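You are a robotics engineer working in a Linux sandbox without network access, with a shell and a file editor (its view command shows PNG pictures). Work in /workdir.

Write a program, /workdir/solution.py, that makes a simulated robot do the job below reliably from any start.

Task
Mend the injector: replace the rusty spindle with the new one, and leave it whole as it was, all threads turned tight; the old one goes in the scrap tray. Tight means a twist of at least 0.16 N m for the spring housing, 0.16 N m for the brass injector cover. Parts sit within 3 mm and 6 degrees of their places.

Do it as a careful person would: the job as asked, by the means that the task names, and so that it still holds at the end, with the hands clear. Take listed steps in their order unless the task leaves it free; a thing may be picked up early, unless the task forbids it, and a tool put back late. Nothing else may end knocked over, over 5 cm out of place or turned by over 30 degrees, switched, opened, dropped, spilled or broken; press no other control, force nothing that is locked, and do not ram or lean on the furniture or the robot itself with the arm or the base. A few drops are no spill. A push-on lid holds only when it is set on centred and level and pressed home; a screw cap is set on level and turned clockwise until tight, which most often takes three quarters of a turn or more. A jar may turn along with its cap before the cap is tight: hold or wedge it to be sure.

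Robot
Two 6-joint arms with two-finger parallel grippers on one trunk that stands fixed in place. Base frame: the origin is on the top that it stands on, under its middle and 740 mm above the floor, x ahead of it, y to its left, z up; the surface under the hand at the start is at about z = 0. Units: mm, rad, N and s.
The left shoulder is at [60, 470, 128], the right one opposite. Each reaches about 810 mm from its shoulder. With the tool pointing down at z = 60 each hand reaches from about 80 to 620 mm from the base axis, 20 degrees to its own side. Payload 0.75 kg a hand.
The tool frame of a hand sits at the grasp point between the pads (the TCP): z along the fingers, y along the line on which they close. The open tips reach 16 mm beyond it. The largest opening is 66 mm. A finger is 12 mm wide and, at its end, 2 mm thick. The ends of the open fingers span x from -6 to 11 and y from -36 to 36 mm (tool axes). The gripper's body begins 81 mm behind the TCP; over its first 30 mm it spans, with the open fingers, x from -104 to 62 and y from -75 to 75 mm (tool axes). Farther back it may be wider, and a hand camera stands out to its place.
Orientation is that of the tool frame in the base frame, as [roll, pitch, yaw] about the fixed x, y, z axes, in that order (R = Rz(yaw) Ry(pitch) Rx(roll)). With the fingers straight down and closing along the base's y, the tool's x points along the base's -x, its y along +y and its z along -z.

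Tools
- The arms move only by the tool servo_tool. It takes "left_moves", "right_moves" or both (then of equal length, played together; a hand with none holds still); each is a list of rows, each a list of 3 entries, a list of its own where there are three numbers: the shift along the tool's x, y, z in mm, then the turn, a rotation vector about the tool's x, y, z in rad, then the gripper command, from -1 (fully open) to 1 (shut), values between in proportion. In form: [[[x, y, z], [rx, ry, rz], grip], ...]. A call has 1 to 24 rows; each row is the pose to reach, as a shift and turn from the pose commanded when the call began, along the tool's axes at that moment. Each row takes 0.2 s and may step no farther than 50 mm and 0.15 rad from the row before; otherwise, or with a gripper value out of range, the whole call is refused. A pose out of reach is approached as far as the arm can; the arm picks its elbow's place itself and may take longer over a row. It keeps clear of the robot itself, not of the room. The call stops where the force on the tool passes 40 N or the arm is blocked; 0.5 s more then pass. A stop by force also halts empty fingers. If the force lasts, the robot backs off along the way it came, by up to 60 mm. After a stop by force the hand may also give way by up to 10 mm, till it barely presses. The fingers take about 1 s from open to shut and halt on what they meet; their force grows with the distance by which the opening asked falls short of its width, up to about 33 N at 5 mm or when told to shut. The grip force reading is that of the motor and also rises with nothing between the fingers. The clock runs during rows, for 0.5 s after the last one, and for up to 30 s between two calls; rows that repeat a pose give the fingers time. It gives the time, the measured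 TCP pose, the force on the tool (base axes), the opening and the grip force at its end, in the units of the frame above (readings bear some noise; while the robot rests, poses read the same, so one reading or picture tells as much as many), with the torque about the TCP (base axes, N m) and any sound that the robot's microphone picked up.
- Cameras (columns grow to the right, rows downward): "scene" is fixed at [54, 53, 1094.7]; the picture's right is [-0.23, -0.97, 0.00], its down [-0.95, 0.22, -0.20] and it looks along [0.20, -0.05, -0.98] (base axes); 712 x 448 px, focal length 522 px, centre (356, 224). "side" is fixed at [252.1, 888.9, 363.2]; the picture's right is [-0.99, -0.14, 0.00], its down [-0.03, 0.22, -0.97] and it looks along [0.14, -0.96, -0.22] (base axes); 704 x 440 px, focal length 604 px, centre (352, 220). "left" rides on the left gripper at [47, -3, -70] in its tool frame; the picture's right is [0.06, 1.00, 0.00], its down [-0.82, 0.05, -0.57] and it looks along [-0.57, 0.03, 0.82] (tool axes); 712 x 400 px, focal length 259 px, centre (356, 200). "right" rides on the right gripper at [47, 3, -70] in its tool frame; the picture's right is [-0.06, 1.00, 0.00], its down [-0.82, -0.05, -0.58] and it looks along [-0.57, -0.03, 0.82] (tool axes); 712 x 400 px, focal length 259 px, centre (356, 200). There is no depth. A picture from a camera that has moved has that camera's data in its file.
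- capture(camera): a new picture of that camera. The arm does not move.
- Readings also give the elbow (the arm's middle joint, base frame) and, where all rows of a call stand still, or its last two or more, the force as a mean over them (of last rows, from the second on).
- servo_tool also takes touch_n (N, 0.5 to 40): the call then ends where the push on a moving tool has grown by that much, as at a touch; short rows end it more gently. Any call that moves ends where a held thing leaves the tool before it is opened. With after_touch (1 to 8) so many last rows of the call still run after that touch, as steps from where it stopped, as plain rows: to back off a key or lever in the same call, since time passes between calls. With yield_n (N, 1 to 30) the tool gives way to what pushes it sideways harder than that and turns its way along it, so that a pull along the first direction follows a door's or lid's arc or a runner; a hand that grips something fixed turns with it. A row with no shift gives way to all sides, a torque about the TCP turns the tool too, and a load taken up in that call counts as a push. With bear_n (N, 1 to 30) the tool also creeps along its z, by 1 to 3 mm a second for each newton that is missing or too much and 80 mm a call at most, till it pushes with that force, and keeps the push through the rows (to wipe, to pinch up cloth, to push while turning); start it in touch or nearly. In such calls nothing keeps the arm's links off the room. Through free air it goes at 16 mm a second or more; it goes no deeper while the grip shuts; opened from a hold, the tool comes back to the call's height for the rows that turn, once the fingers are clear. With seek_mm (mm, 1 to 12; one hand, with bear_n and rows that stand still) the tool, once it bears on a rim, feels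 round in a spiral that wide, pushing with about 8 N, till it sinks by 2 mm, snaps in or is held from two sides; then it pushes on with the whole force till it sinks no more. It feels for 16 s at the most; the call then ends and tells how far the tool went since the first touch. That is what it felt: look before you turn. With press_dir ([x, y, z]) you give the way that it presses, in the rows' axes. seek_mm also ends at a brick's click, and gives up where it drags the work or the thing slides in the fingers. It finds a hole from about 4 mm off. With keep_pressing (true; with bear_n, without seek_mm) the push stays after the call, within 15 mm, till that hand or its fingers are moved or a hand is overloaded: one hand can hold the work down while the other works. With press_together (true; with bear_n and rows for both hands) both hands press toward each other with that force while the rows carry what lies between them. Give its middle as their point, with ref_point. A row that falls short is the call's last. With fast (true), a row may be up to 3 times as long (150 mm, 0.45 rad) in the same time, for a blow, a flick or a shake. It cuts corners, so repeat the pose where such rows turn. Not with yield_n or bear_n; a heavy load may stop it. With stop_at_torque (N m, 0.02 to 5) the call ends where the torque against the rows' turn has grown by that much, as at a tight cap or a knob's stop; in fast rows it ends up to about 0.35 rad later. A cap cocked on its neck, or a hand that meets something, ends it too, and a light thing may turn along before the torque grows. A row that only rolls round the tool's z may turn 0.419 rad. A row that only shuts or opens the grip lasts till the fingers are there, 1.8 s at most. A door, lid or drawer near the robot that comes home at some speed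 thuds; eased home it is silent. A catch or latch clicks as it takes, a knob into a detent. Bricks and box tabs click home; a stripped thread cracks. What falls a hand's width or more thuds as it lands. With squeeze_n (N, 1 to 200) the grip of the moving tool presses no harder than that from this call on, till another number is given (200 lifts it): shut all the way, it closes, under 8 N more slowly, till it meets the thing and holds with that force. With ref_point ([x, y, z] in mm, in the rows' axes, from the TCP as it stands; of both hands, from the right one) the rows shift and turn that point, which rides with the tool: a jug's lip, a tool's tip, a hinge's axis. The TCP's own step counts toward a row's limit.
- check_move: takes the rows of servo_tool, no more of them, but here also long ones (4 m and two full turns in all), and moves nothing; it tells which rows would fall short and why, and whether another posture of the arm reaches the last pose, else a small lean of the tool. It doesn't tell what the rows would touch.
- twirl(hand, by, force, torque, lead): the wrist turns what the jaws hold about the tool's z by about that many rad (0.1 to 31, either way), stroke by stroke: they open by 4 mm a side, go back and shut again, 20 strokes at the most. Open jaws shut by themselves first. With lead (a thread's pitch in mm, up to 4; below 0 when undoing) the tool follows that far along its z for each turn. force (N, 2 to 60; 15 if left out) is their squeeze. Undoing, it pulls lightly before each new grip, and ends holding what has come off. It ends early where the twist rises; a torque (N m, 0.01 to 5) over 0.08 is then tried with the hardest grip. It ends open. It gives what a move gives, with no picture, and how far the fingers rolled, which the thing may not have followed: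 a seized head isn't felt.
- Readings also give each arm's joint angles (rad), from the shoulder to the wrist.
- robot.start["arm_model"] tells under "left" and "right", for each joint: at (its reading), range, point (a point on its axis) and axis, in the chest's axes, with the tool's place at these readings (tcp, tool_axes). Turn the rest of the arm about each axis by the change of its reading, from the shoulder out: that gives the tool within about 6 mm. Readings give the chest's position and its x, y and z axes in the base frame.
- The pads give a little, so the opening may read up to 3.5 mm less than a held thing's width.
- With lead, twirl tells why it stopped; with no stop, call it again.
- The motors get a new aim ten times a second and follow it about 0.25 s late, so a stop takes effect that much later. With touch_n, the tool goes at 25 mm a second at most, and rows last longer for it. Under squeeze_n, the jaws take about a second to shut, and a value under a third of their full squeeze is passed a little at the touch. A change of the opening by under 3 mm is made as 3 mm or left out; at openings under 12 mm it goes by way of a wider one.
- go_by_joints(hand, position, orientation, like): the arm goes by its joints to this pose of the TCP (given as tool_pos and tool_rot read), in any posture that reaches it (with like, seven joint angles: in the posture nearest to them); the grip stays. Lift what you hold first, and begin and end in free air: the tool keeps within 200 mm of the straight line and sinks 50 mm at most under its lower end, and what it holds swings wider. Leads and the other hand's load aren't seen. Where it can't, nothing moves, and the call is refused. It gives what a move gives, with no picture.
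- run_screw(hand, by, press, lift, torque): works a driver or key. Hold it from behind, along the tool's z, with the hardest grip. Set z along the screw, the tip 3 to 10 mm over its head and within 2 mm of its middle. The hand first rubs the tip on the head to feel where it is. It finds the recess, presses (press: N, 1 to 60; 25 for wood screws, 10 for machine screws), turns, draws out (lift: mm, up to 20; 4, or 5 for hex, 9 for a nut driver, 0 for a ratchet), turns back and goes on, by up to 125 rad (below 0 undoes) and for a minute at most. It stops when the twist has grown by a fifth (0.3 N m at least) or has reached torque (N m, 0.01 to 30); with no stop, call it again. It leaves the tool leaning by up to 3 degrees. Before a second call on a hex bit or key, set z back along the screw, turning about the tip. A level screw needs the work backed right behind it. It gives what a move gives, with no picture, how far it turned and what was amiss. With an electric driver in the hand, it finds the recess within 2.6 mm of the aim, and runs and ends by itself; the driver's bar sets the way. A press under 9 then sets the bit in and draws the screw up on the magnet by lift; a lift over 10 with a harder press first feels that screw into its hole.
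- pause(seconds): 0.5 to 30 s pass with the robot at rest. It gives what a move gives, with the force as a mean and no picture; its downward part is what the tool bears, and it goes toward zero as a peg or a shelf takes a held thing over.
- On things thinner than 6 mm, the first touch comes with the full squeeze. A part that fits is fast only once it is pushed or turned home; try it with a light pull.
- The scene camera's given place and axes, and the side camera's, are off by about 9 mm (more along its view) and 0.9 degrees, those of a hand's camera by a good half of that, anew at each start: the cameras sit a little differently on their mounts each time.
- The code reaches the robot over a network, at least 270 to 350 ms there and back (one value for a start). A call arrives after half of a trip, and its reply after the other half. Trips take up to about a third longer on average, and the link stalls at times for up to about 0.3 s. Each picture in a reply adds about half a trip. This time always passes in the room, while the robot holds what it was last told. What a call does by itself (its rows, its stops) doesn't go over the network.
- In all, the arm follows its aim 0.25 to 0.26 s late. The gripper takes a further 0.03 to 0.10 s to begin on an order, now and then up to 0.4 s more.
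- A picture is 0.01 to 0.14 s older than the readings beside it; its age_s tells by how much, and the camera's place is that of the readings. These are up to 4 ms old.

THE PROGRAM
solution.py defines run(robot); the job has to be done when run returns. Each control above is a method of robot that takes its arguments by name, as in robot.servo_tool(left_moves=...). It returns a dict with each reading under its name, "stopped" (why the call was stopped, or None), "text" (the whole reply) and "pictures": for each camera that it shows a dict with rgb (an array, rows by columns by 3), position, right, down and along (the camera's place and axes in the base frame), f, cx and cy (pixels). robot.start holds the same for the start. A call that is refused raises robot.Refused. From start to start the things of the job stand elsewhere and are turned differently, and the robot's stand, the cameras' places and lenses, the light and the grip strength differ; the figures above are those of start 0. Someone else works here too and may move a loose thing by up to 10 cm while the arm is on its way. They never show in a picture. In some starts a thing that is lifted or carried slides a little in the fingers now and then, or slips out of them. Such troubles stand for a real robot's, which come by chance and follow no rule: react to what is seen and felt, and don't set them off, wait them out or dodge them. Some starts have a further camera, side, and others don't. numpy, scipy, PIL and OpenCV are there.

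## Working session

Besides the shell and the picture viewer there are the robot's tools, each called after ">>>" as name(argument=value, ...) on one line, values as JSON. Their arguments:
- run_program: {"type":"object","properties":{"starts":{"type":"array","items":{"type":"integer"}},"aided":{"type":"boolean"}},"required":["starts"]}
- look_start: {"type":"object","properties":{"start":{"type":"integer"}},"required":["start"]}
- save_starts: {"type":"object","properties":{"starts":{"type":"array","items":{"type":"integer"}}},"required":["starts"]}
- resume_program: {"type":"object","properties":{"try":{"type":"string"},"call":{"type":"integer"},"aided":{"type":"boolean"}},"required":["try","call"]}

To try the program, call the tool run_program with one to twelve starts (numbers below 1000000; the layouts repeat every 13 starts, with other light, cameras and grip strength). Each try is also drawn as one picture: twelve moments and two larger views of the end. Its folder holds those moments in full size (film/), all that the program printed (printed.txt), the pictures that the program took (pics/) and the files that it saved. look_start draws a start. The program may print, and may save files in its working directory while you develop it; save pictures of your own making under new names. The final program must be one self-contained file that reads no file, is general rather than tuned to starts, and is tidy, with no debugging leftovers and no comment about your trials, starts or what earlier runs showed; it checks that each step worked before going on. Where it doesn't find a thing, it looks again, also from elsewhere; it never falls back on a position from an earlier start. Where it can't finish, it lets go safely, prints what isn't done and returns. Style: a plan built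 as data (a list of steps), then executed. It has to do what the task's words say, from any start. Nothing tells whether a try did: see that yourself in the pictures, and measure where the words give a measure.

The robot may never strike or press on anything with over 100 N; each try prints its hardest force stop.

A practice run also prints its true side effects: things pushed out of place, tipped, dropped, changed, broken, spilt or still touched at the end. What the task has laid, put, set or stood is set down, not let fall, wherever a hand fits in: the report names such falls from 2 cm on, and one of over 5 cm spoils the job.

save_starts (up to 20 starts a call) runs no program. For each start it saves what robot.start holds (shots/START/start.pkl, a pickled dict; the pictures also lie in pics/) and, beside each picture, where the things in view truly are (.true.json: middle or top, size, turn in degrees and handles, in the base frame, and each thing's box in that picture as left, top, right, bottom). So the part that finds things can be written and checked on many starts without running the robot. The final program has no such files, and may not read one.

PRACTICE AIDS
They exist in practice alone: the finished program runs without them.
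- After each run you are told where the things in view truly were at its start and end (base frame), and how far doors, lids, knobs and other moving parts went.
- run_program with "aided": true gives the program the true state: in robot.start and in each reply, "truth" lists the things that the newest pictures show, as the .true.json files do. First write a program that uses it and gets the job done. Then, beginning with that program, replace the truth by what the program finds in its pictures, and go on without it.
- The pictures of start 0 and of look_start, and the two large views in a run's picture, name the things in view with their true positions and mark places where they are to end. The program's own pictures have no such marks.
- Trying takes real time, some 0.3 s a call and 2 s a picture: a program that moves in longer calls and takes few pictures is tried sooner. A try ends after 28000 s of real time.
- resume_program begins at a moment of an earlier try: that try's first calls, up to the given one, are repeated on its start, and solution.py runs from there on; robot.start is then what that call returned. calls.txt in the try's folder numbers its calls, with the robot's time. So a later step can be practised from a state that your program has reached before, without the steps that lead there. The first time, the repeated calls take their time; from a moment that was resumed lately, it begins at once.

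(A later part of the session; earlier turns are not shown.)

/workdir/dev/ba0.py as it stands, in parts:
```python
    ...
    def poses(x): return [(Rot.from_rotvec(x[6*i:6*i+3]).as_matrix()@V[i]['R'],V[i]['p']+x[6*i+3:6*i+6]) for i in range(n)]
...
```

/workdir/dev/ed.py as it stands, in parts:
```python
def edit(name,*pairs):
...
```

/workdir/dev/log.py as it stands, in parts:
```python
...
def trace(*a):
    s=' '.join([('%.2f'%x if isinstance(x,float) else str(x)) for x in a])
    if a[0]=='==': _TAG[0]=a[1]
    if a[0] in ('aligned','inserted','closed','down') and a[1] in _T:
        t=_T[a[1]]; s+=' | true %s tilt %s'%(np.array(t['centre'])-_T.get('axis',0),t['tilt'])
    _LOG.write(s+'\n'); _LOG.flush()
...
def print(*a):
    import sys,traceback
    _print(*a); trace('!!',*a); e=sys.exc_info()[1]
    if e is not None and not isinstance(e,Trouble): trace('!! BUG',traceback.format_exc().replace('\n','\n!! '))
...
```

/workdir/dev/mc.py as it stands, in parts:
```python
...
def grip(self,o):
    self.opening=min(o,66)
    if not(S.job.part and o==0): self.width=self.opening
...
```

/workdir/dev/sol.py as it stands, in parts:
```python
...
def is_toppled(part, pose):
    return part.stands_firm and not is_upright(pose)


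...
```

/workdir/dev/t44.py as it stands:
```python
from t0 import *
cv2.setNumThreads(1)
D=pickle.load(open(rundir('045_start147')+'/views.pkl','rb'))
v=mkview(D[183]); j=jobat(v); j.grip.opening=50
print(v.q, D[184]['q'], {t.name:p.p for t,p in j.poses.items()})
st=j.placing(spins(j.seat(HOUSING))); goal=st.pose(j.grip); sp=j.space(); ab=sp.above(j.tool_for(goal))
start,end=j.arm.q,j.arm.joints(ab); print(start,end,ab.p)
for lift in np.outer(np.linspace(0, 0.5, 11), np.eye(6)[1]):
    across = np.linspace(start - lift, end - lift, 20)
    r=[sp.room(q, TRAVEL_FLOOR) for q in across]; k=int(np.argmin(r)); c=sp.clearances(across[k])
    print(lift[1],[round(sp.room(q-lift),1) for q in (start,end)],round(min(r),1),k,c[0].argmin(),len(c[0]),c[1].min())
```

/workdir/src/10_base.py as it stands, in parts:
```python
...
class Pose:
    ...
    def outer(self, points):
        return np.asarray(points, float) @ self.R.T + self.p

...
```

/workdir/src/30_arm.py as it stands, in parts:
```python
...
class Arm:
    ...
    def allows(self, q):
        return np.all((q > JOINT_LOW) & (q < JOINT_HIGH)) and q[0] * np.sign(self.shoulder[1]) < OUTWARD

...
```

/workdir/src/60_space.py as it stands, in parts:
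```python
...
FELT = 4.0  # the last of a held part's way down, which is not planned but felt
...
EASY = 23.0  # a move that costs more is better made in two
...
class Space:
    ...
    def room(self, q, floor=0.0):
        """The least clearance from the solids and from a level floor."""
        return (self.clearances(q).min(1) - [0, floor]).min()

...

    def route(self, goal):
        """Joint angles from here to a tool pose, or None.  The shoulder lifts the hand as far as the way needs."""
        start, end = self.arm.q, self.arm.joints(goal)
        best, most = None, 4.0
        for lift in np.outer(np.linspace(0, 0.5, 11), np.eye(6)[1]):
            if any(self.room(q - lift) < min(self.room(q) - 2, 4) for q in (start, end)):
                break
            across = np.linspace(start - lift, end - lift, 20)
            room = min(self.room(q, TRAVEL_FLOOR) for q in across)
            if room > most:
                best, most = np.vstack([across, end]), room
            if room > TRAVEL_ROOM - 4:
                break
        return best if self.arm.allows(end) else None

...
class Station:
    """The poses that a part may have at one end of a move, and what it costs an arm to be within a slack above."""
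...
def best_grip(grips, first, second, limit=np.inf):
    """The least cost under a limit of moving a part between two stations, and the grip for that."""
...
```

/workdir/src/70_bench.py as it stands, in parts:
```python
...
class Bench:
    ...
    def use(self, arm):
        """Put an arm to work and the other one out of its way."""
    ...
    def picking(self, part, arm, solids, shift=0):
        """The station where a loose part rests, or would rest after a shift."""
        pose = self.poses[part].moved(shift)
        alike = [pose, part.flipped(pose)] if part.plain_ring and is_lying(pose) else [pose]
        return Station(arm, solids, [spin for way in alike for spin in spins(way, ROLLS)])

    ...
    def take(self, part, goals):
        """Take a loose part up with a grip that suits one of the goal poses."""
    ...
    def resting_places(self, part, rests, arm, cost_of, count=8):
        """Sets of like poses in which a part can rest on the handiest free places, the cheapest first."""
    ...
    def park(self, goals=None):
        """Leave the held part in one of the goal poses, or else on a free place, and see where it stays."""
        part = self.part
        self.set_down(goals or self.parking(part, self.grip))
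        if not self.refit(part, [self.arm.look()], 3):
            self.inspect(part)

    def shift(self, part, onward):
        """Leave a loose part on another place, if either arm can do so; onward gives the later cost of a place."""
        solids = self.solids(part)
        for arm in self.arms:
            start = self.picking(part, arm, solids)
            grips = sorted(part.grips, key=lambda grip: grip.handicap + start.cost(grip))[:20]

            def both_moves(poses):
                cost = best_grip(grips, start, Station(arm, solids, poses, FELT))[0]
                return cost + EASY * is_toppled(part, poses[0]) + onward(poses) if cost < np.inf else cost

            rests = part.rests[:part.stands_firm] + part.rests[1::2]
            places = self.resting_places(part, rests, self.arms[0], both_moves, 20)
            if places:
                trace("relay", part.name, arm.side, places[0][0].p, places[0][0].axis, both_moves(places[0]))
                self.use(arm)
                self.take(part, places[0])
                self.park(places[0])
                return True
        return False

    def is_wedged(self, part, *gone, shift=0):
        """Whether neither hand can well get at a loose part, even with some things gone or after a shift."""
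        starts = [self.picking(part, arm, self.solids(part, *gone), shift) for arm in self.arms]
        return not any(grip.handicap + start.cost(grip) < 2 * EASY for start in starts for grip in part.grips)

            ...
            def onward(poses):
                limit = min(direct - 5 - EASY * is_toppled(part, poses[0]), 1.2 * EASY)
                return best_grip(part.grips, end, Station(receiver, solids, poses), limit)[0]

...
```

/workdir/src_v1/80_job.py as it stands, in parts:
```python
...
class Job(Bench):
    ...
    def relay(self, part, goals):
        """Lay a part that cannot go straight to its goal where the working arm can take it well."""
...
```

```bash
cd /workdir; rm -rf src_v8; cp -r src src_v8; cd dev; cat > e_tmp.py <<'EOF'
from ed import edit
edit('60_space.py','''    def route(self, goal):''','''    def lifted(self, q, lift):
        """The posture to which the shoulder lifts the hand, swerving round what is above it; or None."""
        least = min(self.room(q) - 2, 4)
        for swerve in (0, -0.5, 0.5):
            top = q + lift * np.array([swerve, -1, 0, 0, 0, 0])
            way = np.linspace(q, top, int(lift / 0.04) + 2)
            if (not swerve or self.arm.allows(top)) and all(self.room(posture) >= least for posture in way):
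                return top
        return None

    def route(self, goal):''',
'''        for lift in np.outer(np.linspace(0, 0.5, 11), np.eye(6)[1]):
            if any(self.room(q - lift) < min(self.room(q) - 2, 4) for q in (start, end)):
                break
            across = np.linspace(start - lift, end - lift, 20)
''','''        for lift in np.linspace(0, 0.5, 11):
            tops = [self.lifted(q, lift) for q in (start, end)]
            if any(top is None for top in tops):
                break
            across = np.linspace(*tops, 20)
''')
edit('70_bench.py',('''    def shift(self, part, onward):''','''    def is_wedged('''),'''    def relay(self, part, arm, onward):
        """An arm's best way to leave a loose part on another place: the cost and the poses there, or None."""
        solids = self.solids(part)
        start = self.picking(part, arm, solids)
        grips = sorted(part.grips, key=lambda grip: grip.handicap + start.cost(grip))[:20]

        def both_moves(poses):
            cost = best_grip(grips, start, Station(arm, solids, poses, FELT))[0]
            return cost + EASY * is_toppled(part, poses[0]) + onward(poses) if cost < np.inf else cost

        rests = part.rests[:part.stands_firm] + part.rests[1::2]
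        places = self.resting_places(part, rests, self.arms[0], both_moves, 20)
        return (both_moves(places[0]), places[0]) if places else (np.inf, None)

    def shift(self, part, onward):
        """Leave a loose part on another place, if either arm can do so; onward gives the later cost of a place."""
        arm = self.arms[0]
        cost, goals = self.relay(part, arm, onward)
        if cost > 2 * EASY:
            other_cost, other_goals = self.relay(part, self.arms[1], onward)
            if other_cost + EASY / 2 < cost:
                arm, cost, goals = self.arms[1], other_cost, other_goals
        if goals:
            trace("relay", part.name, arm.side, goals[0].p, goals[0].axis, cost)
            self.use(arm)
            self.take(part, goals)
            self.park(goals)
        return bool(goals)

    def is_wedged(''')
EOF
cat ed.py; python3 e_tmp.py; grep -n -A6 "def is_wedged" ../src/70_bench.py; ./build.sh log.py; cat >> t44.py <<'EOF'
t=time.time(); r=sp.route(ab); print(r[0],r[-2],time.time()-t)
EOF
python3 t44.py | tail -1; cat mc.py
```

```text
def edit(name,*pairs):
    p='/workdir/src/'+name; s=open(p).read()
    for a,b in zip(pairs[::2],pairs[1::2]):
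        if isinstance(a,tuple):
            i=s.index(a[0]); j=s.index(a[1],i+1) if a[1] else len(s); s=s[:i]+b+s[j:]
        else:
            assert s.count(a)==1,(s.count(a),a); s=s.replace(a,b)
    open(p,'w').write(s)
447:    def is_wedged(    def is_wedged(self, part, *gone, shift=0):
448-        """Whether neither hand can well get at a loose part, even with some things gone or after a shift."""
449-        starts = [self.picking(part, arm, self.solids(part, *gone), shift) for arm in self.arms]
450-        return not any(grip.handicap + start.cost(grip) < 2 * EASY for start in starts for grip in part.grips)
451-
452-    def make_room(self, part):
453-        """Move a loose part that keeps both hands from another one; tells whether that was done."""
# planning-only simulation on synthetic layouts: ideal motion, ideal sight
import os; os.environ['OPENBLAS_NUM_THREADS']='1'
from t0 import *
import traceback
cv2.setNumThreads(1)
VERB=os.environ.get('V')
sol.trace=(lambda *a:print(*a)) if VERB else (lambda *a:None)
START=pickle.load(open('/workdir/shots/0/start.pkl','rb'))
PIC=dict(START['pictures']['left']); PIC['rgb']=np.zeros((400,712,3),np.uint8)
def sol_of(t,p): return Solids([p.outer(c) for c in t.pieces])
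def surf(t,p):
    if isinstance(t,Part): return p.outer(t.skin())
    return np.vstack([np.linspace(a,b,12) for c in t.pieces for a,b in itertools.combinations(p.outer(c)[:8],2)])
def gap(t,p,W):
    S=Solids(ROBOT_PIECES+[q.outer(c) for u,q in W.items() for c in u.pieces]); return S.distance(surf(t,p)).min()
def layout(rng):
    while True:
        ix=rng.choice([140,190,240,290,340,390],p=[.24,.2,.24,.12,.16,.04]); iy=rng.choice([100,150,200,250,300],p=[.05,.25,.5,.15,.05])
        if (ix,iy)==(140,100) or np.hypot(ix-60,iy-470)<240: continue
        I=np.array([ix,iy,0.]); W={STAND:standing(ix,iy,yaw=-np.pi/2)}
        def put(t,f,m):
            for _ in range(200):
                p=f()
                if gap(t,p,W)>m and p.p[0]>-20: W[t]=p; return True
        def loose(x,y,pr): return lambda:standing(ix+x,iy+y,yaw=-np.pi/2) if rng.random()>pr else standing(ix+x+rng.uniform(-100,100),iy+y+rng.uniform(-100,100),yaw=rng.uniform(0,6.3))
        if not(put(TRAY,loose(90,-220,.25),8) and put(BLOCK,loose(-30,-200,.5),8)): continue
        if not put(LEAFLET,lambda:standing(ix+rng.uniform(170,345),iy+rng.uniform(-60,140),yaw=np.radians(rng.uniform(-110,-70))),15): continue
        N=NEW_SPINDLE
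        if rng.random()<.6:
            t=[STAND,BLOCK,TRAY,LEAFLET][rng.choice(4,p=[.5,.25,.15,.1])]; a,b={STAND:(70,45),BLOCK:(55,25),TRAY:(65,50),LEAFLET:(210,98)}[t]
            def f():
                s=rng.choice([-1,1]); xy=(s*(a+7),rng.uniform(-b,b)) if rng.random()<.45 and t is not LEAFLET else (rng.uniform(-a,a),(b+7)*(-1 if t is LEAFLET else s))
                return standing(*W[t].outer([*xy,0])[:2])
            kind='by '+t.name; ok=put(N,f,-1)
        else:
            kind='lying'; ok=put(N,lambda:N.rests[1+rng.integers(24)].moved(I+[rng.uniform(-220,160),rng.uniform(-380,180),0]),8)
            if ok and N.middle(W[N])[0]<60: ok=False
        if not ok: continue
        m=N.middle(W[N])
        if not any(200<np.hypot(m[0]-60,m[1]-y)<640 and abs(np.arctan2(m[1]-y,m[0]-60))<1.5 for y in (470,-470)): continue
        for part in INJECTOR_PARTS: W[part]=standing(ix,iy,part.seat)
        return W,kind
class R: start=START; Refused=KeyError
class S: pass
def check(arm,q):
    J=S.job; W={t:p for t,p in S.W.items() if t is not J.part and t is not S.target}
    key=tuple((t.name,id(p)) for t,p in W.items())
    if key!=S.key: S.key=key; S.sol={t:sol_of(t,p) for t,p in W.items()}; S.all=Solids([p.outer(c) for t,p in W.items() for c in t.pieces])
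    sp=Space(arm,S.all,max(arm.width,arm.opening)); c=sp.clearances(q)
    if c.min()<-1.5:
        who='bench' if c[1].min()<c[0].min() else min(S.sol,key=lambda t:Space(arm,S.sol[t],arm.width).clearances(q)[0].min()).name
        k=(S.step[:22],who); S.hits[k]=min(S.hits.get(k,(0,)),(round(float(c.min())),int(c.min(0).argmin())))
def follow(self,path,pace,free=True,**o):
    path=np.vstack([self.q,path])
    for a,b in zip(path,path[1:]):
        for q in np.linspace(a,b,int(np.abs(b-a).max()/0.06)+2)[1:]: check(self,np.clip(q,JOINT_LOW,JOINT_HIGH))
    want=arm_frames(path[-1])[2].p; self.q=np.clip(path[-1],JOINT_LOW,JOINT_HIGH)
    if free and length(arm_frames(self.q)[2].p-want)>30: raise Trouble('fell short')
def settle(self,goal,*a,**k): self.q=np.clip(self.joints(goal),JOINT_LOW,JOINT_HIGH)
def grip(self,o):
    self.opening=min(o,66)
    if not(S.job.part and o==0): self.width=self.opening
def roll(self,a,step=.3,**o):
    for x in np.linspace(self.q[5],a,12): check(self,np.r_[self.q[:5],x])
    self.q=np.r_[self.q[:5],a]; S.n+=1
    return 'stop' if o.get('stop_at_torque')==STOP_TWIST and S.n%3==0 else None
def look(self):
    v=View(PIC,self.camera_at(self.q)); v.arm,v.q,v.tool=self,self.q,self.tool; v.hide_fingers(self.width); return v
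Arm.follow,Arm.settle,Arm.grip,Arm.roll,Arm.look=follow,settle,grip,roll,look
Arm.lower=lambda self,goal,pace:self.glide(goal,pace,free=False); Arm.relax=lambda s:None; Arm.twist=lambda s:0.
def extent(t,views,p=None):
    so=Solids(ROBOT_PIECES+[q.outer(c) for u,q in S.W.items() if u is not t and not(u in INJECTOR_PARTS and t in INJECTOR_PARTS and INJECTOR_PARTS.index(u)<INJECTOR_PARTS.index(t)) for c in u.pieces])
    return [len(traced(t.shape,p or S.W[t],v,so)[0]) for v in views]
def calib(arm,views): arm.wood=np.ones(3); return True
sol.calibrate=calib
def bare(views,centre):
    P=grid(spread(400,10),spread(400,10),[0])+centre*[1,1,0]
    so=Solids(ROBOT_PIECES+[q.outer(c) for u,q in S.W.items() for c in u.pieces])
    n=sum((sample(v.clear,v.project(P))>0)*~so.hide(P,v.camera.p)*(length(P-v.camera.p)<450) for v in views)
    ok=((n>=3)&(so.distance(P+[0,0,3])>6)&(P[:,0]>centre[0]-400)).reshape(81,81).astype(np.uint8)
    room=cv2.distanceTransform(ok,cv2.DIST_L2,5).ravel()*10-5
    return P[room>25],room[room>25]
sol.bare_places=bare
class SJ(Job):
    def find_injector(self):
        self.use(self.arms[0])
        for t in (LEAFLET,TRAY,COVER,STAND,BLOCK): self.search(t,self.survey_views,None,0)
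        assert STAND in self.poses
    def search(self,t,views,centre,radius,ruled_out=(),least=0):
        if centre is not None and length((t.middle(S.W[t])-np.r_[centre[:2],0])[:2])>1.2*radius: return 0.
        if sum(e>25 for e in extent(t,views))<min(2,len(views)) or not views: return 0.
        self.poses[t]=S.W[t]; return .7
    def refit(self,t,views,slack):
        if t is not S.target: S.W[t]=self.poses[t]
        e=sum(extent(t,views,self.poses[t])); S.W[t]=self.poses[t]
        if e<40: S.notes.append(f'blind {t.name[:8]} {len(views)} {e}')
        return e>=12
    def notice(self,views): pass
    def reach_round(self,part,tool,g): S.target=part; Job.reach_round(self,part,tool,g)
    def close_on(self,part,g): self.arm.opening=0; self.arm.width=g.width-1; S.grips+=not part.threaded or self.on_injector(part)==False
    def hold(self,part,g):
        Job.hold(self,part,g); S.moves.append(part.name[:3]+self.arm.side[0]); pad=Pose(g.pad,np.eye(3))
        self.true=pad@Pose(S.rng.normal(0,.6,3)*[1,0,1],about_y(S.rng.normal(0,.015)))@pad.inverse()@g.hold
    def hold_seen(self): return self.true
    def let_go(self): S.target=self.part; Job.let_go(self); S.W[S.target]=self.poses[S.target]
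    def set_down(self,goals,holder=None): p=self.part; Job.set_down(self,goals,holder); S.W[p]=self.poses[p].moved(EZ*4*(holder is TRAY))
    def comes_off(self,part,g):
        self.arm.glide(self.arm.tool.moved(5*EZ)); self.hold(part,g); self.rise(); self.measure(); return True
    def draw_tight(self,*a): return True
def play(W,seed,plan=None):
    S.W=W; S.key=None; S.hits={}; S.notes=[]; S.moves=[]; S.target=None; S.n=S.grips=0; S.rng=np.random.default_rng(seed)
    J=S.job=SJ(R); troubles=[]; bad=[]
    for step in PLAN+[WITHDRAW]:
        S.step=step.title; sol.trace('==',step.title)
        for a in range(ATTEMPTS):
            try:
                if a: J.get_clear()
                getattr(J,step.action.__name__)(*step.things); break
            except Trouble as e: troubles.append(step.title[:20]+': '+str(e)); sol.trace('!!',e)
        else: bad.append(step.title); break
    return bad,troubles
if __name__=='__main__':
    seeds=range(int(sys.argv[1]),int(sys.argv[2])) if len(sys.argv)==3 else map(int,sys.argv[1].split(','))
    for seed in seeds:
        W,kind=layout(np.random.default_rng(seed)); t=time.time(); I=W[STAND].p; L=W[LEAFLET]
        d=f"{seed} inj {I[:2]} leaf {(L.p-I)[:2].round()} {np.degrees(turn_of(L.R)[2]):.0f} spin {kind} {NEW_SPINDLE.middle(W[NEW_SPINDLE])[:2].round()}"
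        try: bad,tr=play(W,seed)
        except Exception: bad,tr=['BUG'],[traceback.format_exc()[-600:]]
        print('BAD' if bad else 'ok ',d,len(S.moves),'moves %.0fs'%(time.time()-t),*([{x:tr.count(x) for x in tr}] if tr else []),*(['HIT',S.hits] if S.hits else []),*sorted(set(S.notes)),flush=True)Traceback (most recent call last):
  File "<string>", line 1, in <module>
    import ast;ast.parse(open('/workdir/solution.py').read())
               ~~~~~~~~~^^^^^^^^^^^^^^^^^^^^^^^^^^^^^^^^^^^^^
    return compile(source, filename, mode, flags,
                   _feature_version=feature_version, optimize=optimize)
  File "<unknown>", line 1585
    def is_wedged(    def is_wedged(self, part, *gone, shift=0):
                      ^^^
SyntaxError: invalid syntax
Traceback (most recent call last):
  File "/workdir/dev/t44.py", line 1, in <module>
    from t0 import *
  File "/workdir/dev/t0.py", line 3, in <module>
    from sol import *
  File "/workdir/dev/sol.py", line 1585
    def is_wedged(    def is_wedged(self, part, *gone, shift=0):
                      ^^^
SyntaxError: invalid syntax
```

```bash
cd /workdir/dev; sed -i 's/^    def is_wedged(    def is_wedged(/    def is_wedged(/' ../src/70_bench.py; sed -i 's/another place: the cost and the poses there, or None."""/another place: its cost and the poses there."""/' ../src/70_bench.py; ./build.sh log.py; python3 t44.py | tail -1; python3 final.py /tmp/clean.py; (timeout 560 python3 mc.py 200 217 > /tmp/mcA.txt 2>&1 &) ; timeout 560 python3 mc.py 217 234 > /tmp/mcB.txt 2>&1; sleep 5; cat /tmp/mcA.txt /tmp/mcB.txt | cut -c1-330
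```

```text
[-1.01  0.71  0.6   0.11  1.47 -0.42] [-1.1  -0.49  2.08 -0.27  1.27  1.04] 0.03835129737854004
unused def run
1974 lines
ok  200 inj [240. 200.] leaf [258.  97.] -108 spin by scrap tray [313. -49.] 10 moves 27s
ok  201 inj [290. 150.] leaf [270. 125.] -79 spin by injector [342. 216.] 10 moves 21s
ok  202 inj [190. 200.] leaf [316. -18.] -73 spin by scrap tray [286. -92.] 10 moves 22s
ok  203 inj [290. 200.] leaf [300. -22.] -81 spin lying [225. -46.] 11 moves 50s
ok  204 inj [240. 250.] leaf [265. -27.] -90 spin by spindle block [ 98. -63.] 10 moves 26s
ok  205 inj [340. 150.] leaf [327.  62.] -92 spin lying [214. 130.] 10 moves 28s blind scrap tr 1 36
ok  206 inj [340. 200.] leaf [280. 114.] -78 spin lying [152. 284.] 10 moves 26s blind scrap tr 1 33
ok  207 inj [190. 200.] leaf [312.  36.] -76 spin by spindle block [128.  -9.] 10 moves 21s
ok  208 inj [340. 200.] leaf [336.  -6.] -104 spin by leaflet [528.  39.] 10 moves 22s
ok  209 inj [190. 200.] leaf [335. -51.] -98 spin lying [ 264. -123.] 11 moves 44s
ok  210 inj [290. 200.] leaf [251. 102.] -85 spin by leaflet [444. 207.] 10 moves 20s
ok  211 inj [240. 200.] leaf [287.  27.] -105 spin lying [397. 364.] 10 moves 23s
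ok  212 inj [240. 150.] leaf [281. -12.] -80 spin lying [ 87. 220.] 11 moves 37s
ok  213 inj [240. 200.] leaf [342. 100.] -98 spin by injector [222. 277.] 10 moves 23s
ok  217 inj [340. 200.] leaf [230. 121.] -83 spin lying [391. 302.] 10 moves 34s blind scrap tr 1 33
ok  218 inj [390. 200.] leaf [191.  86.] -93 spin lying [309. 319.] 10 moves 28s
ok  219 inj [290. 150.] leaf [200.  84.] -100 spin by injector [342. 211.] 10 moves 23s
ok  220 inj [340. 150.] leaf [228.  92.] -87 spin lying [181. -56.] 10 moves 29s
ok  221 inj [240. 150.] leaf [226. 116.] -98 spin by injector [278.  73.] 10 moves 21s
ok  222 inj [190. 200.] leaf [327. -44.] -88 spin by spindle block [139. -62.] 10 moves 21s
ok  223 inj [240. 200.] leaf [322.  76.] -90 spin by injector [188. 261.] 10 moves 21s blind scrap tr 1 35
ok  224 inj [240. 150.] leaf [332.  -5.] -89 spin by injector [292. 126.] 10 moves 21s
ok  225 inj [240. 200.] leaf [231. 125.] -88 spin by injector [188. 228.] 10 moves 22s
ok  226 inj [240. 200.] leaf [277. -39.] -92 spin by scrap tray [338.  52.] 10 moves 19s
ok  227 inj [240. 200.] leaf [267.  99.] -86 spin by spindle block [217. -26.] 10 moves 20s
ok  228 inj [240. 200.] leaf [189. 136.] -87 spin by spindle block [196.  62.] 10 moves 19s
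ok  229 inj [340. 250.] leaf [209.  88.] -84 spin by leaflet [455. 237.] 10 moves 22s
ok  230 inj [140. 200.] leaf [240. 125.] -70 spin lying [274.  96.] 10 moves 22s HIT {('fit the new spindle', 'brass injector cover'): (-2, 176)}
ok  231 inj [240. 250.] leaf [319. 125.] -87 spin by injector [292. 201.] 10 moves 20s
ok  232 inj [240. 200.] leaf [217.  98.] -97 spin lying [187.  80.] 10 moves 22s
ok  233 inj [140. 200.] leaf [314.  98.] -91 spin by scrap tray [164. -64.] 10 moves 21s
```

```bash
cd /workdir/dev; cat /tmp/mcA.txt | tail -3 | cut -c1-400; (timeout 500 python3 mc.py 215,216 > /tmp/mcC.txt 2>&1 &); V=1 timeout 500 python3 mc.py 214 2>&1 | cut -c1-300 | grep -v "^measure\|^bias\|want\|stroke" | head -60; cat /tmp/mcC.txt
```

```text
ok  211 inj [240. 200.] leaf [287.  27.] -105 spin lying [397. 364.] 10 moves 23s
ok  212 inj [240. 150.] leaf [281. -12.] -80 spin lying [ 87. 220.] 11 moves 37s
ok  213 inj [240. 200.] leaf [342. 100.] -98 spin by injector [222. 277.] 10 moves 23s
== find the injector
== survey the bench round it
== lay the new spindle ready
relay new spindle left [251.48  87.92  16.27] [ 0.49  0.86 -0.16] 35.00242829480477
  way left 8.400000001049209 8.65456294414529 [-1.28  0.83  1.02 -0.31  1.05 -2.2 ]
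down new spindle [-0.  0.  0.]
== unscrew the cover and set it aside
down brass injector cover [0. 0. 0.]
== unscrew the spring housing and set it aside
down spring housing [ 0.  0. -0.]
== set the collar aside
  way left 0.6444563930348852 4.413586083449886 [-1.23 -0.29  2.15 -0.09  1.16  0.64]
down bronze spring collar [0. 0. 0.]
== set the spring aside
  way left 0.24870609608846517 9.155066007411058 [-1.28 -0.18  2.11  0.    1.21  0.03]
down blue pressure spring [ 0. -0.  0.]
== draw the rusty spindle out
  way left 4.898758937890957 1.3918962001599393 [-0.91  0.27  1.84 -0.51  1.79 -0.56]
== lay the rusty spindle in the scrap tray
down rusty spindle [ 0.  0. -0.]
== fit the new spindle
  way left 9.0 7.002298808244846 [-0.88  0.29  1.94 -0.29  0.85 -1.74]
aligned new spindle [ 0. -0. 33.]
inserted new spindle [0. 0. 0.] [ 0. -0.  1.]
== fit the spring
  way left 0.24870609608846517 3.985150294676586 [-0.97 -0.31  2.65  0.    0.8  -1.23]
aligned blue pressure spring [ 0. -0. 37.]
inserted blue pressure spring [-0.  0.  0.] [ 0. -0.  1.]
== fit the collar
  way left 0.6444563930348852 5.947156325205569 [-0.14 -0.18  2.56  0.04  0.61 -0.17]
aligned bronze spring collar [ 0. -0. 12.]
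inserted bronze spring collar [ 0. -0.  0.] [-0.  0.  1.]
== fit the spring housing
  way left 0.24870609608846517 0.06453818704419513 [-0.68 -0.3   2.53  0.    0.92  0.1 ]
aligned spring housing [-0.  0. 55.]
inserted spring housing [-0. -0.  0.] [-0.  0.  1.]
== tighten the spring housing
== fit the cover
  way left 0.24870609608846517 0.05411257403228676 [-0.86 -0.02  2.17  0.    0.99 -0.07]
aligned brass injector cover [-0.  0. 72.]
inserted brass injector cover [-0.  0.  0.] [ 0. -0.  1.]
== tighten the cover
== withdraw the hand
ok  214 inj [140. 200.] leaf [308. -17.] -73 spin lying [ 189. -111.] 11 moves 60s
ok  215 inj [340. 100.] leaf [262. -44.] -92 spin by scrap tray [403. -48.] 10 moves 34s
```

>>> run_program(starts=[162,175,160,155,180,152,148,158,157], aided=true)

```text
start 162: the program ran to its end; ended at 1467 s after 673 calls; force stops 0; side effects: none; picture: runs/046_start162/film.png
truly, at the start (base frame, mm): new spindle middle [96.0, -139.0, 10.0], turned 114.0 degrees; brass injector cover middle [240.0, 200.0, 114.0], turned -90.0 degrees; scrap tray top [315.0, 52.0, 4.0], turned 72.0 degrees; leaflet middle [552.0, 183.0, 133.0], turned -85.0 degrees
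truly, at the end (base frame, mm): new spindle middle [240.0, 200.0, 102.0], turned -93.0 degrees; brass injector cover middle [240.0, 200.0, 114.0], turned -60.0 degrees; rusty spindle middle [319.0, 58.0, 14.0], turned 129.0 degrees; scrap tray top [315.0, 52.0, 4.0], turned 72.0 degrees
The injector is mended.

start 175: the program ran to its end; ended at 1588 s after 749 calls; force stops 0; side effects: none; picture: runs/046_start175/film.png
truly, at the start (base frame, mm): new spindle middle [96.0, -139.0, 10.0], turned 114.0 degrees; brass injector cover middle [240.0, 200.0, 114.0], turned -90.0 degrees; scrap tray top [315.0, 52.0, 4.0], turned 72.0 degrees; leaflet middle [552.0, 183.0, 133.0], turned -85.0 degrees
truly, at the end (base frame, mm): new spindle middle [240.0, 200.0, 102.0], turned -75.0 degrees; brass injector cover middle [240.0, 200.0, 114.0], turned -55.0 degrees; rusty spindle middle [314.0, 59.0, 14.0], turned 126.0 degrees; scrap tray top [315.0, 52.0, 4.0], turned 72.0 degrees
Trouble in the step 'lay the new spindle ready': the new spindle is not where it was
The injector is mended.

start 160: the program ran to its end; ended at 1366 s after 656 calls; force stops 0; side effects: none; picture: runs/046_start160/film.png
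truly, at the start (base frame, mm): new spindle middle [142.0, 124.0, 38.0], turned -27.0 degrees; brass injector cover middle [140.0, 200.0, 114.0], turned -90.0 degrees; scrap tray top [230.0, -20.0, 4.0], turned -90.0 degrees; leaflet middle [320.0, 292.0, 133.0], turned -78.0 degrees; wax tin middle [527.0, -411.0, 23.0], turned -83.0 degrees; carton middle [540.0, -290.0, 45.0], turned -90.0 degrees
truly, at the end (base frame, mm): new spindle middle [140.0, 200.0, 102.0], turned -26.0 degrees; brass injector cover middle [140.0, 200.0, 114.0], turned -58.0 degrees; rusty spindle middle [238.0, -17.0, 14.0], turned 146.0 degrees; scrap tray top [230.0, -20.0, 4.0], turned -90.0 degrees; leaflet middle [320.0, 292.0, 133.0], turned -78.0 degrees; wax tin middle [527.0, -411.0, 23.0], turned -83.0 degrees; carton middle [540.0, -290.0, 45.0], turned -90.0 degrees
The injector is mended.

start 155: the program ran to its end; ended at 1415 s after 660 calls; force stops 0; side effects: none; picture: runs/046_start155/film.png
truly, at the start (base frame, mm): new spindle middle [146.0, 56.0, 10.0], turned -104.0 degrees; brass injector cover middle [340.0, 200.0, 114.0], turned -90.0 degrees; scrap tray top [430.0, -20.0, 4.0], turned -90.0 degrees; leaflet middle [633.0, 289.0, 133.0], turned -74.0 degrees; spindle block middle [244.0, 43.0, 15.0], turned -102.0 degrees; scrap tray middle [430.0, -20.0, 14.0], turned -90.0 degrees
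truly, at the end (base frame, mm): new spindle middle [340.0, 200.0, 102.0], turned -32.0 degrees; brass injector cover middle [340.0, 200.0, 114.0], turned -65.0 degrees; rusty spindle middle [425.0, -10.0, 14.0], turned -21.0 degrees; scrap tray top [430.0, -20.0, 4.0], turned -90.0 degrees; steel wear strip middle [163.0, 680.0, 6.0], turned -102.0 degrees
The injector is mended.

start 180: the program ran to its end; ended at 1388 s after 655 calls; force stops 0; side effects: none; picture: runs/046_start180/film.png
truly, at the start (base frame, mm): new spindle middle [242.0, 69.0, 10.0], turned 172.0 degrees; brass injector cover middle [240.0, 200.0, 114.0], turned -90.0 degrees; scrap tray top [330.0, -20.0, 4.0], turned -90.0 degrees; leaflet middle [465.0, 301.0, 133.0], turned -83.0 degrees; wax tin middle [627.0, -411.0, 23.0], turned -83.0 degrees
truly, at the end (base frame, mm): new spindle middle [240.0, 200.0, 102.0], turned 26.0 degrees; brass injector cover middle [240.0, 200.0, 114.0], turned -78.0 degrees; rusty spindle middle [337.0, -17.0, 14.0], turned -166.0 degrees; scrap tray top [330.0, -20.0, 4.0], turned -90.0 degrees; leaflet middle [465.0, 301.0, 133.0], turned -83.0 degrees; wax tin middle [627.0, -411.0, 23.0], turned -83.0 degrees
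The injector is mended.

start 152: the program ran to its end; ended at 1413 s after 642 calls; force stops 0; side effects: none; picture: runs/046_start152/film.png
truly, at the start (base frame, mm): new spindle middle [134.0, 45.0, 38.0], turned -152.0 degrees; brass injector cover middle [240.0, 200.0, 114.0], turned -90.0 degrees; scrap tray top [330.0, -20.0, 4.0], turned -90.0 degrees; leaflet middle [454.0, 294.0, 133.0], turned -79.0 degrees; steel wear strip middle [63.0, 680.0, 6.0], turned -102.0 degrees; wax tin middle [627.0, -411.0, 23.0], turned -83.0 degrees
truly, at the end (base frame, mm): new spindle middle [240.0, 200.0, 102.0], turned -76.0 degrees; brass injector cover middle [240.0, 200.0, 114.0], turned -60.0 degrees; rusty spindle middle [315.0, -20.0, 14.0], turned -5.0 degrees; scrap tray top [330.0, -20.0, 4.0], turned -90.0 degrees; leaflet middle [454.0, 294.0, 133.0], turned -79.0 degrees; wax tin middle [627.0, -411.0, 23.0], turned -83.0 degrees
Trouble in the step 'fit the spring': the blue pressure spring is no longer there
The injector is mended.

start 148: the program ran to its end; ended at 1334 s after 638 calls; force stops 0; side effects: none; picture: runs/046_start148/film.png
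truly, at the start (base frame, mm): new spindle middle [173.0, 71.0, 38.0], turned -168.0 degrees; brass injector cover middle [240.0, 200.0, 114.0], turned -90.0 degrees; scrap tray top [330.0, -20.0, 4.0], turned -90.0 degrees; leaflet middle [478.0, 310.0, 133.0], turned -77.0 degrees; spindle block middle [144.0, 61.0, 15.0], turned -68.0 degrees; wax tin middle [627.0, -411.0, 23.0], turned -83.0 degrees
truly, at the end (base frame, mm): new spindle middle [240.0, 200.0, 102.0], turned -109.0 degrees; brass injector cover middle [240.0, 200.0, 114.0], turned -103.0 degrees; rusty spindle middle [327.0, -18.0, 14.0], turned -49.0 degrees; scrap tray top [330.0, -20.0, 4.0], turned -90.0 degrees; leaflet middle [478.0, 310.0, 133.0], turned -77.0 degrees; wax tin middle [627.0, -411.0, 23.0], turned -83.0 degrees
The injector is mended.

start 158: the program ran to its end; ended at 1372 s after 630 calls; force stops 0; side effects: none; picture: runs/046_start158/film.png
truly, at the start (base frame, mm): new spindle middle [109.0, 123.0, 38.0], turned 124.0 degrees; brass injector cover middle [140.0, 200.0, 114.0], turned -90.0 degrees; scrap tray top [230.0, -20.0, 4.0], turned -90.0 degrees; leaflet middle [436.0, 284.0, 133.0], turned -82.0 degrees; wax tin middle [527.0, -411.0, 23.0], turned -83.0 degrees; carton middle [540.0, -290.0, 45.0], turned -90.0 degrees
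truly, at the end (base frame, mm): new spindle middle [140.0, 200.0, 102.0], turned 142.0 degrees; brass injector cover middle [140.0, 200.0, 114.0], turned -63.0 degrees; rusty spindle middle [230.0, -13.0, 14.0], turned -59.0 degrees; scrap tray top [230.0, -20.0, 4.0], turned -90.0 degrees; wax tin middle [527.0, -411.0, 23.0], turned -83.0 degrees; leaflet middle [436.0, 284.0, 133.0], turned -82.0 degrees; carton middle [540.0, -290.0, 45.0], turned -90.0 degrees
The injector is mended.

start 157: the program ran to its end; ended at 1327 s after 643 calls; force stops 0; side effects: none; picture: runs/046_start157/film.png
truly, at the start (base frame, mm): new spindle middle [268.0, 126.0, 38.0], turned -62.0 degrees; brass injector cover middle [240.0, 200.0, 114.0], turned -90.0 degrees; scrap tray top [330.0, -20.0, 4.0], turned -90.0 degrees; leaflet middle [450.0, 304.0, 133.0], turned -76.0 degrees; wax tin middle [627.0, -411.0, 23.0], turned -83.0 degrees
truly, at the end (base frame, mm): new spindle middle [240.0, 200.0, 102.0], turned -46.0 degrees; brass injector cover middle [240.0, 200.0, 114.0], turned -60.0 degrees; rusty spindle middle [334.0, -22.0, 14.0], turned -151.0 degrees; scrap tray top [330.0, -20.0, 4.0], turned -90.0 degrees; leaflet middle [450.0, 304.0, 133.0], turned -76.0 degrees
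The injector is mended.
```

```bash
cd /workdir; rm -rf src_v9; cp -r src src_v9; cat src/20_view.py src/25_fit.py
```

```text
# ---------------------------------------------------------------- pictures

# Convex pieces of a finger as (x, y outward from its pad, z) in the tool frame.
FINGER_PIECES = (
    [(x, y, z) for xs, ys, z in (((-3, 9), (0, 2.5), 16.5), ((-33, 21), (0, 15), -42)) for x in xs for y in ys],
    [(x, y, z) for xs, ys, z in (((-20, 22), (0, 18), -38), ((-33, 29), (0, 30), -47), ((-25, 25), (0, 70), -64))
     for x in xs for y in ys])
# Edges are sought in brightness and in two colour contrasts.
EDGE_COLOURS = np.array([[0.4, 0.4, 0.2], [1.5, -1.5, 0], [0.6, 0.6, -1.2]])


def sample(image, pixels, outside=0.0):
    """The image's values at the given pixel positions (last axis: column, row)."""
    flat = np.asarray(pixels, np.float32).reshape(-1, 2)
    padded = np.zeros(((len(flat) // 1000 + 1) * 1000, 2), np.float32)
    padded[:len(flat)] = np.clip(flat, -1e4, 1e4)
    values = cv2.remap(image, padded.reshape(-1, 1000, 2), None, cv2.INTER_LINEAR,
                       borderMode=cv2.BORDER_CONSTANT, borderValue=outside)
    return values.reshape((-1,) + image.shape[2:])[:len(flat)].reshape(pixels.shape[:-1] + image.shape[2:])


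class View:
    """A picture with the pose of its camera."""

    def __init__(self, picture, camera):
        self.rgb = np.ascontiguousarray(picture["rgb"], np.uint8)
        self.camera = camera
        self.f = float(picture["f"])
        self.centre = np.array([picture["cx"], picture["cy"]], float) - 0.5
        self.clear = np.zeros(self.rgb.shape[:2], np.uint8)
        self.clear[2:-2, 2:-2] = 1
        self.arm = self.q = self.tool = None

    def project(self, points):
        local = self.camera.inner(points)
        return local[..., :2] / np.maximum(local[..., 2:], 3.0) * self.f + self.centre

    def rays(self, pixels):
        flat = (np.asarray(pixels, float) - self.centre) / self.f
        return np.concatenate([flat, np.ones(flat.shape[:-1] + (1,))], -1)

    def hide_fingers(self, width):
        for piece, side in itertools.product(FINGER_PIECES, (1, -1)):
            corners = (np.array(piece) + [0, width / 2 + 0.2, 0]) * [1, side, 1]
            pixels = np.round(self.project(self.tool.outer(corners))).astype(np.int32)
            cv2.fillConvexPoly(self.clear, cv2.convexHull(pixels), 0)

    def plan_view(self, image, corner, size, scale, height=0.0):
        """The image laid out on a level plane; column u, row v shows the point corner + scale * (u, v)."""
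        lens = np.array([[self.f, 0, self.centre[0]], [0, self.f, self.centre[1]], [0, 0, 1]])
        plane = np.c_[EX * scale, EY * scale, np.r_[corner, height] - self.camera.p]
        homography = lens @ self.camera.R.T @ plane
        flat = cv2.warpPerspective(image, homography, size, flags=cv2.INTER_LINEAR | cv2.WARP_INVERSE_MAP)
        u, v = np.arange(size[0]), np.arange(size[1])[:, None]
        flat[homography[2, 0] * u + homography[2, 1] * v + homography[2, 2] <= 1] = 0
        return flat

    def uncovered(self, solids, height):
        """Where the picture shows neither the fingers nor what the solids have above a height."""
        free = self.clear.copy()
        for corners in solids.pieces:
            upper = np.maximum(corners, [-np.inf, -np.inf, height])
            if corners[:, 2].max() > height and self.camera.inner(upper)[:, 2].min() > 5:
                cv2.fillConvexPoly(free, cv2.convexHull(np.round(self.project(upper)).astype(np.int32)), 0)
        return free

    def tinted(self, tint, colours):
        """From 0 to 1: how far each colour differs from the bench's wood in the way of the tint."""
        redness, blueness, low, high = tint
        red, green, blue = np.moveaxis(np.log((colours + np.float32(8)) / np.float32(self.arm.wood + 8)), -1, 0)
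        amount = (redness * (red - green) + blueness * (blue - green) - low) / (high - low)
        return np.clip(amount, 0, 1) * np.clip(3 * green + 4.5, 0, 1)

    @lru_cache(maxsize=22)
    def gradients(self, blur):
        """Products gx gx, gx gy, gy gy of the colour gradients, which tell how strong an edge is in any direction."""
        logs = cv2.GaussianBlur(cv2.log(self.rgb + np.float32(25)), (0, 0), blur)
        channels = cv2.transform(logs, EDGE_COLOURS * np.hypot(blur, 1.2) / 8)
        gx, gy = cv2.Sobel(channels, -1, 1, 0), cv2.Sobel(channels, -1, 0, 1)
        return cv2.merge([cv2.transform(product, np.ones((1, 3))) for product in (gx * gx, gx * gy, gy * gy)])

    def edge_strength(self, pixels, normals, blur):
        """From 0 to 1: how clearly the picture has an edge with the given normal at each position."""
        xx, xy, yy = np.moveaxis(sample(self.gradients(blur), pixels), -1, 0)
        across = xx * normals[..., 0] ** 2 + 2 * xy * normals[..., 0] * normals[..., 1] + yy * normals[..., 1] ** 2
        strength = np.sqrt(np.maximum(across - 3 * (xx + yy - across), 0))
        return strength / (strength + 0.1)

    @cached_property
    def grain(self):
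        """Distinct spots of the bench's grain: their rough places, their pixels and their descriptors."""
        scale = np.clip(self.camera.p[2] / 300, 0.7, 1.2)
        corner = self.camera.p[:2] + self.camera.axis[:2] * min(self.camera.p[2], 300) * 0.7 - 330 * scale
        grey = cv2.cvtColor(self.plan_view(self.rgb, corner, (660, 660), scale), cv2.COLOR_RGB2GRAY)
        usable = cv2.erode(self.plan_view(self.clear, corner, (660, 660), scale), np.ones((11, 11), np.uint8))
        grey = cv2.convertScaleAbs(grey, alpha=130 / max(np.median(grey[usable > 0]), 20) if usable.any() else 1)
        points, descriptors = cv2.SIFT_create(1500, contrastThreshold=0.015).detectAndCompute(grey, usable)
        places = np.array([point.pt for point in points]).reshape(-1, 2) * scale + corner
        return places, self.project(np.c_[places, np.zeros(len(places))]), descriptors


# ---------------------------------------------------------------- calibration

def shared_grain(first, second):
    """Pixels in two views that show the same spots of the bench top."""
    (places_a, pixels_a, marks_a), (places_b, pixels_b, marks_b) = first.grain, second.grain
    none = np.zeros((0, 2)), np.zeros((0, 2))
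    if min(len(places_a), len(places_b)) < 20:
        return none
    pairs = np.array([(best.queryIdx, best.trainIdx)
                      for best, runner_up in cv2.BFMatcher().knnMatch(marks_a, marks_b, k=2)
                      if best.distance < 0.75 * runner_up.distance], int).reshape(-1, 2)
    pairs = pairs[length(places_a[pairs[:, 0]] - places_b[pairs[:, 1]]) < 70]
    if len(pairs) < 15:
        return none
    a, b = pixels_a[pairs[:, 0]], pixels_b[pairs[:, 1]]
    agreeing = cv2.findHomography(a, b, cv2.RANSAC, 1.5)[1]
    if agreeing is None or agreeing.sum() < 15:
        return none
    return a[agreeing.ravel() > 0], b[agreeing.ravel() > 0]


def calibrate(arm, views):
    """Find the arm's errors that make the views agree on the bench top.  Other arms' views stay as they are."""
    View.gradients.cache_clear()
    matches = [(i, j, *shared_grain(views[i], views[j])) for i, j in itertools.combinations(range(len(views)), 2)
               if arm in (views[i].arm, views[j].arm)]
    matches = [(i, j, a[::len(a) // 80 + 1], b[::len(a) // 80 + 1]) for i, j, a, b in matches if len(a)]
    if len(matches) < 10:
        return False
    first, second = (np.concatenate([np.full(len(match[2]), match[k]) for match in matches]) for k in (0, 1))
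    rays = np.concatenate([views[i].rays(a) for i, _, a, _ in matches])
    seen = np.concatenate([views[j].rays(b)[:, :2] for _, j, _, b in matches])

    def misfit(scaled):
        cameras = [arm.camera_at(view.q, scaled * arm.ERROR_SIZES) if view.arm is arm else view.camera
                   for view in views]
        p, R = np.array([camera.p for camera in cameras]), np.array([camera.R for camera in cameras])
        out = np.einsum("nab,nb->na", R[first], rays)
        spots = p[first] - out * (p[first, 2] / out[:, 2])[:, None]
        local = np.einsum("nab,na->nb", R[second], spots - p[second])
        return np.r_[((local[:, :2] / local[:, 2:] - seen) * views[0].f / 2).ravel(), scaled]

    scaled = arm.errors / arm.ERROR_SIZES
    for tolerance in (3.0, 0.3):
        scaled = least_squares(misfit, scaled, loss="soft_l1", f_scale=tolerance, max_nfev=40).x
    typical = 2 * np.median(length(misfit(scaled)[:-len(scaled)].reshape(-1, 2)))
    trace("calibrate", len(matches), len(rays), typical, scaled * arm.ERROR_SIZES * np.where(arm.ERROR_SIZES < 1, 1e3, 1))
    if typical > 1.2:
        return False
    arm.errors = scaled * arm.ERROR_SIZES
    arm.wood = np.median(np.vstack([sample(cv2.blur(views[j].rgb, (15, 15)), b)
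                                    for _, j, _, b in matches if views[j].arm is arm]), 0)
    for view in views:
        if view.arm is arm:
            view.camera, view.tool = arm.camera_at(view.q), arm.tool_at(view.q)
    return True



# ---------------------------------------------------------------- outlines

class Shape:
    """What a thing looks like in its own frame: round drums (low z, high z, radius), circles and straight edges."""

    def __init__(self, step, drums=(), circles=(), edges=()):
        self.step = step
        self.drums = np.array(drums, float).reshape(-1, 3)
        points, tangents = [np.zeros((0, 3))], [np.zeros((0, 3))]
        for x, y, z, radius in circles:
            out = ring(1, 0, count=max(int(2 * np.pi * radius / step), 10))
            points.append([x, y, z] + radius * out)
            tangents.append(np.cross(EZ, out))
        for a, b in np.array(edges, float).reshape(-1, 2, 3):
            points.append(np.linspace(a, b, int(length(b - a) / step) + 2))
            tangents.append(np.tile(unit(b - a), (len(points[-1]), 1)))
        self.points, self.tangents = np.vstack(points), np.vstack(tangents)

    def hides(self, points, eye):
        """Which of the points (own frame) it hides from the eye."""
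        low, high, radius = self.drums.T[:, :, None]
        ray = eye - points
        rise = np.where(np.abs(ray[:, 2]) < 1e-6, 1e-6, ray[:, 2])
        ends = np.array([(low + 0.3 - points[:, 2]) / rise, (high - 0.3 - points[:, 2]) / rise])
        first, last = np.maximum(ends.min(0), 0), np.minimum(ends.max(0), 1)
        x, y = points[:, 0], points[:, 1]
        nearest = np.clip(-(x * ray[:, 0] + y * ray[:, 1]) / (length(ray[:, :2]) ** 2 + 1e-9), first, last)
        return ((first < last) & (np.hypot(x + nearest * ray[:, 0], y + nearest * ray[:, 1]) < radius - 0.3)).any(0)

    def outline(self, eye):
        """Points and tangents of the edges that an eye (own frame) sees."""
        points, tangents = [self.points], [self.tangents]
        distance, bearing = length(eye[:2]), np.arctan2(eye[1], eye[0])
        for (low, high, radius), side in itertools.product(self.drums, (1, -1)):
            if distance > radius + 5 and high - low > 3:
                heights = np.linspace(low + 1, high - 1, int((high - low) / self.step) + 1)
                points.append(radius * heading(bearing + side * np.arccos(radius / distance)) + heights[:, None] * EZ)
                tangents.append(np.tile(EZ, (len(heights), 1)))
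        points, tangents = np.vstack(points), np.vstack(tangents)
        seen = ~self.hides(points, eye)
        return points[seen], tangents[seen]


def traced(shape, pose, view, solids):
    """The outline's points that a view shows, with their pixels and the normals there."""
    points, tangents = shape.outline(pose.inner(view.camera.p))
    places = pose.outer(points)
    pixels = view.project(places)
    along = view.project(pose.outer(points + 0.5 * tangents)) - pixels
    seen = (sample(view.clear, pixels) > 0) & (view.camera.inner(places)[:, 2] > 20)
    seen[seen] = ~solids.hide(places[seen], view.camera.p)
    return points[seen], pixels[seen], unit(along[seen])[:, ::-1] * [1, -1]


@dataclass
class Fit:
    pose: Pose
    support: float
    extent: int

    @property
    def evidence(self):
        return self.support * self.extent / (self.extent + 40)


def fit_outline(shape, pose, views, solids, frame, freedom, rounds=7):
    """Move a shape from a first guess to where its outline lies on the views' edges.

    freedom is the expected error of the guess, as shifts along and turns about the axes of frame."""
    free = np.flatnonzero(freedom)
    sizes = np.array(freedom, float)[free]
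    local = frame.inverse() @ pose

    def posed(scaled):
        change = np.zeros(6)
        change[free] = scaled * sizes
        return frame @ Pose(change[:3], turn(change[3:])) @ local

    def measure(scaled, offsets, blur):
        """For each outline point, how the freedoms move it along its normal, and the edges along that normal."""
        now, nudged = posed(scaled), [posed(scaled + 0.01 * e) for e in np.eye(len(free))]
        slopes, strengths = [], []
        for view in views:
            points, pixels, normals = traced(shape, now, view, solids)
            slopes.append(np.array([((view.project(other.outer(points)) - pixels) * normals).sum(1) / 0.01
                                    for other in nudged]).T)
            across = pixels[:, None] + offsets[:, None] * normals[:, None]
            strengths.append(view.edge_strength(across, normals[:, None], blur))
        return np.vstack(slopes), np.vstack(strengths)

    scaled = np.zeros(len(free))
    slopes = measure(scaled, np.zeros(1), 0.8)[0]
    if len(slopes) < 12:
        return Fit(pose, 0.0, len(slopes))
    sway = np.sqrt((slopes ** 2).mean(0))
    gap = 1.0
    while np.prod(2 * np.round(2.2 * sway / gap) + 1) > 6000:
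        gap *= 1.2
    trials = grid(*[spread(2.2, gap / max(s, 1e-6)) for s in sway])
    reach = np.ceil(min(np.abs(slopes).sum(1).max() * 2.5, 90)) + 1
    slopes, strengths = measure(scaled, spread(reach, 1), 0.8 if gap < 2 else 2.0)
    keep = np.arange(0, len(slopes), len(slopes) // 500 + 1)
    columns = np.clip(np.round(trials @ slopes[keep].T) + reach, 0, 2 * reach).astype(int)
    scaled = trials[np.argmax(strengths[keep, columns].mean(1) - 0.004 * (trials ** 2).sum(1))]
    offsets = spread(5, 0.5)
    for slack in np.maximum(np.geomspace(2.0, 0.5, rounds), 0.7):
        slopes, strengths = measure(scaled, offsets, 0.8)
        if len(slopes) < 12:
            return Fit(pose, 0.0, len(slopes))
        before, middle, after = strengths[:, :-2], strengths[:, 1:-1], strengths[:, 2:]
        peaks = middle * (middle > before) * (middle >= after)
        places = offsets[1:-1] + 0.25 * (after - before) / np.maximum(2 * middle - before - after, 1e-6) * (peaks > 0)
        weights = peaks ** 2 * np.exp(-0.5 * (places / slack) ** 2)
        weights /= weights.sum(1, keepdims=True) + 0.04
        trust = min(1.0, 150 / len(slopes))
        normal = trust * (slopes.T * weights.sum(1)) @ slopes + np.eye(len(free))
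        scaled = scaled + np.linalg.solve(normal, trust * slopes.T @ (weights * places).sum(1) - scaled)
    return Fit(posed(scaled), float(weights.sum(1).mean()), len(slopes))
```

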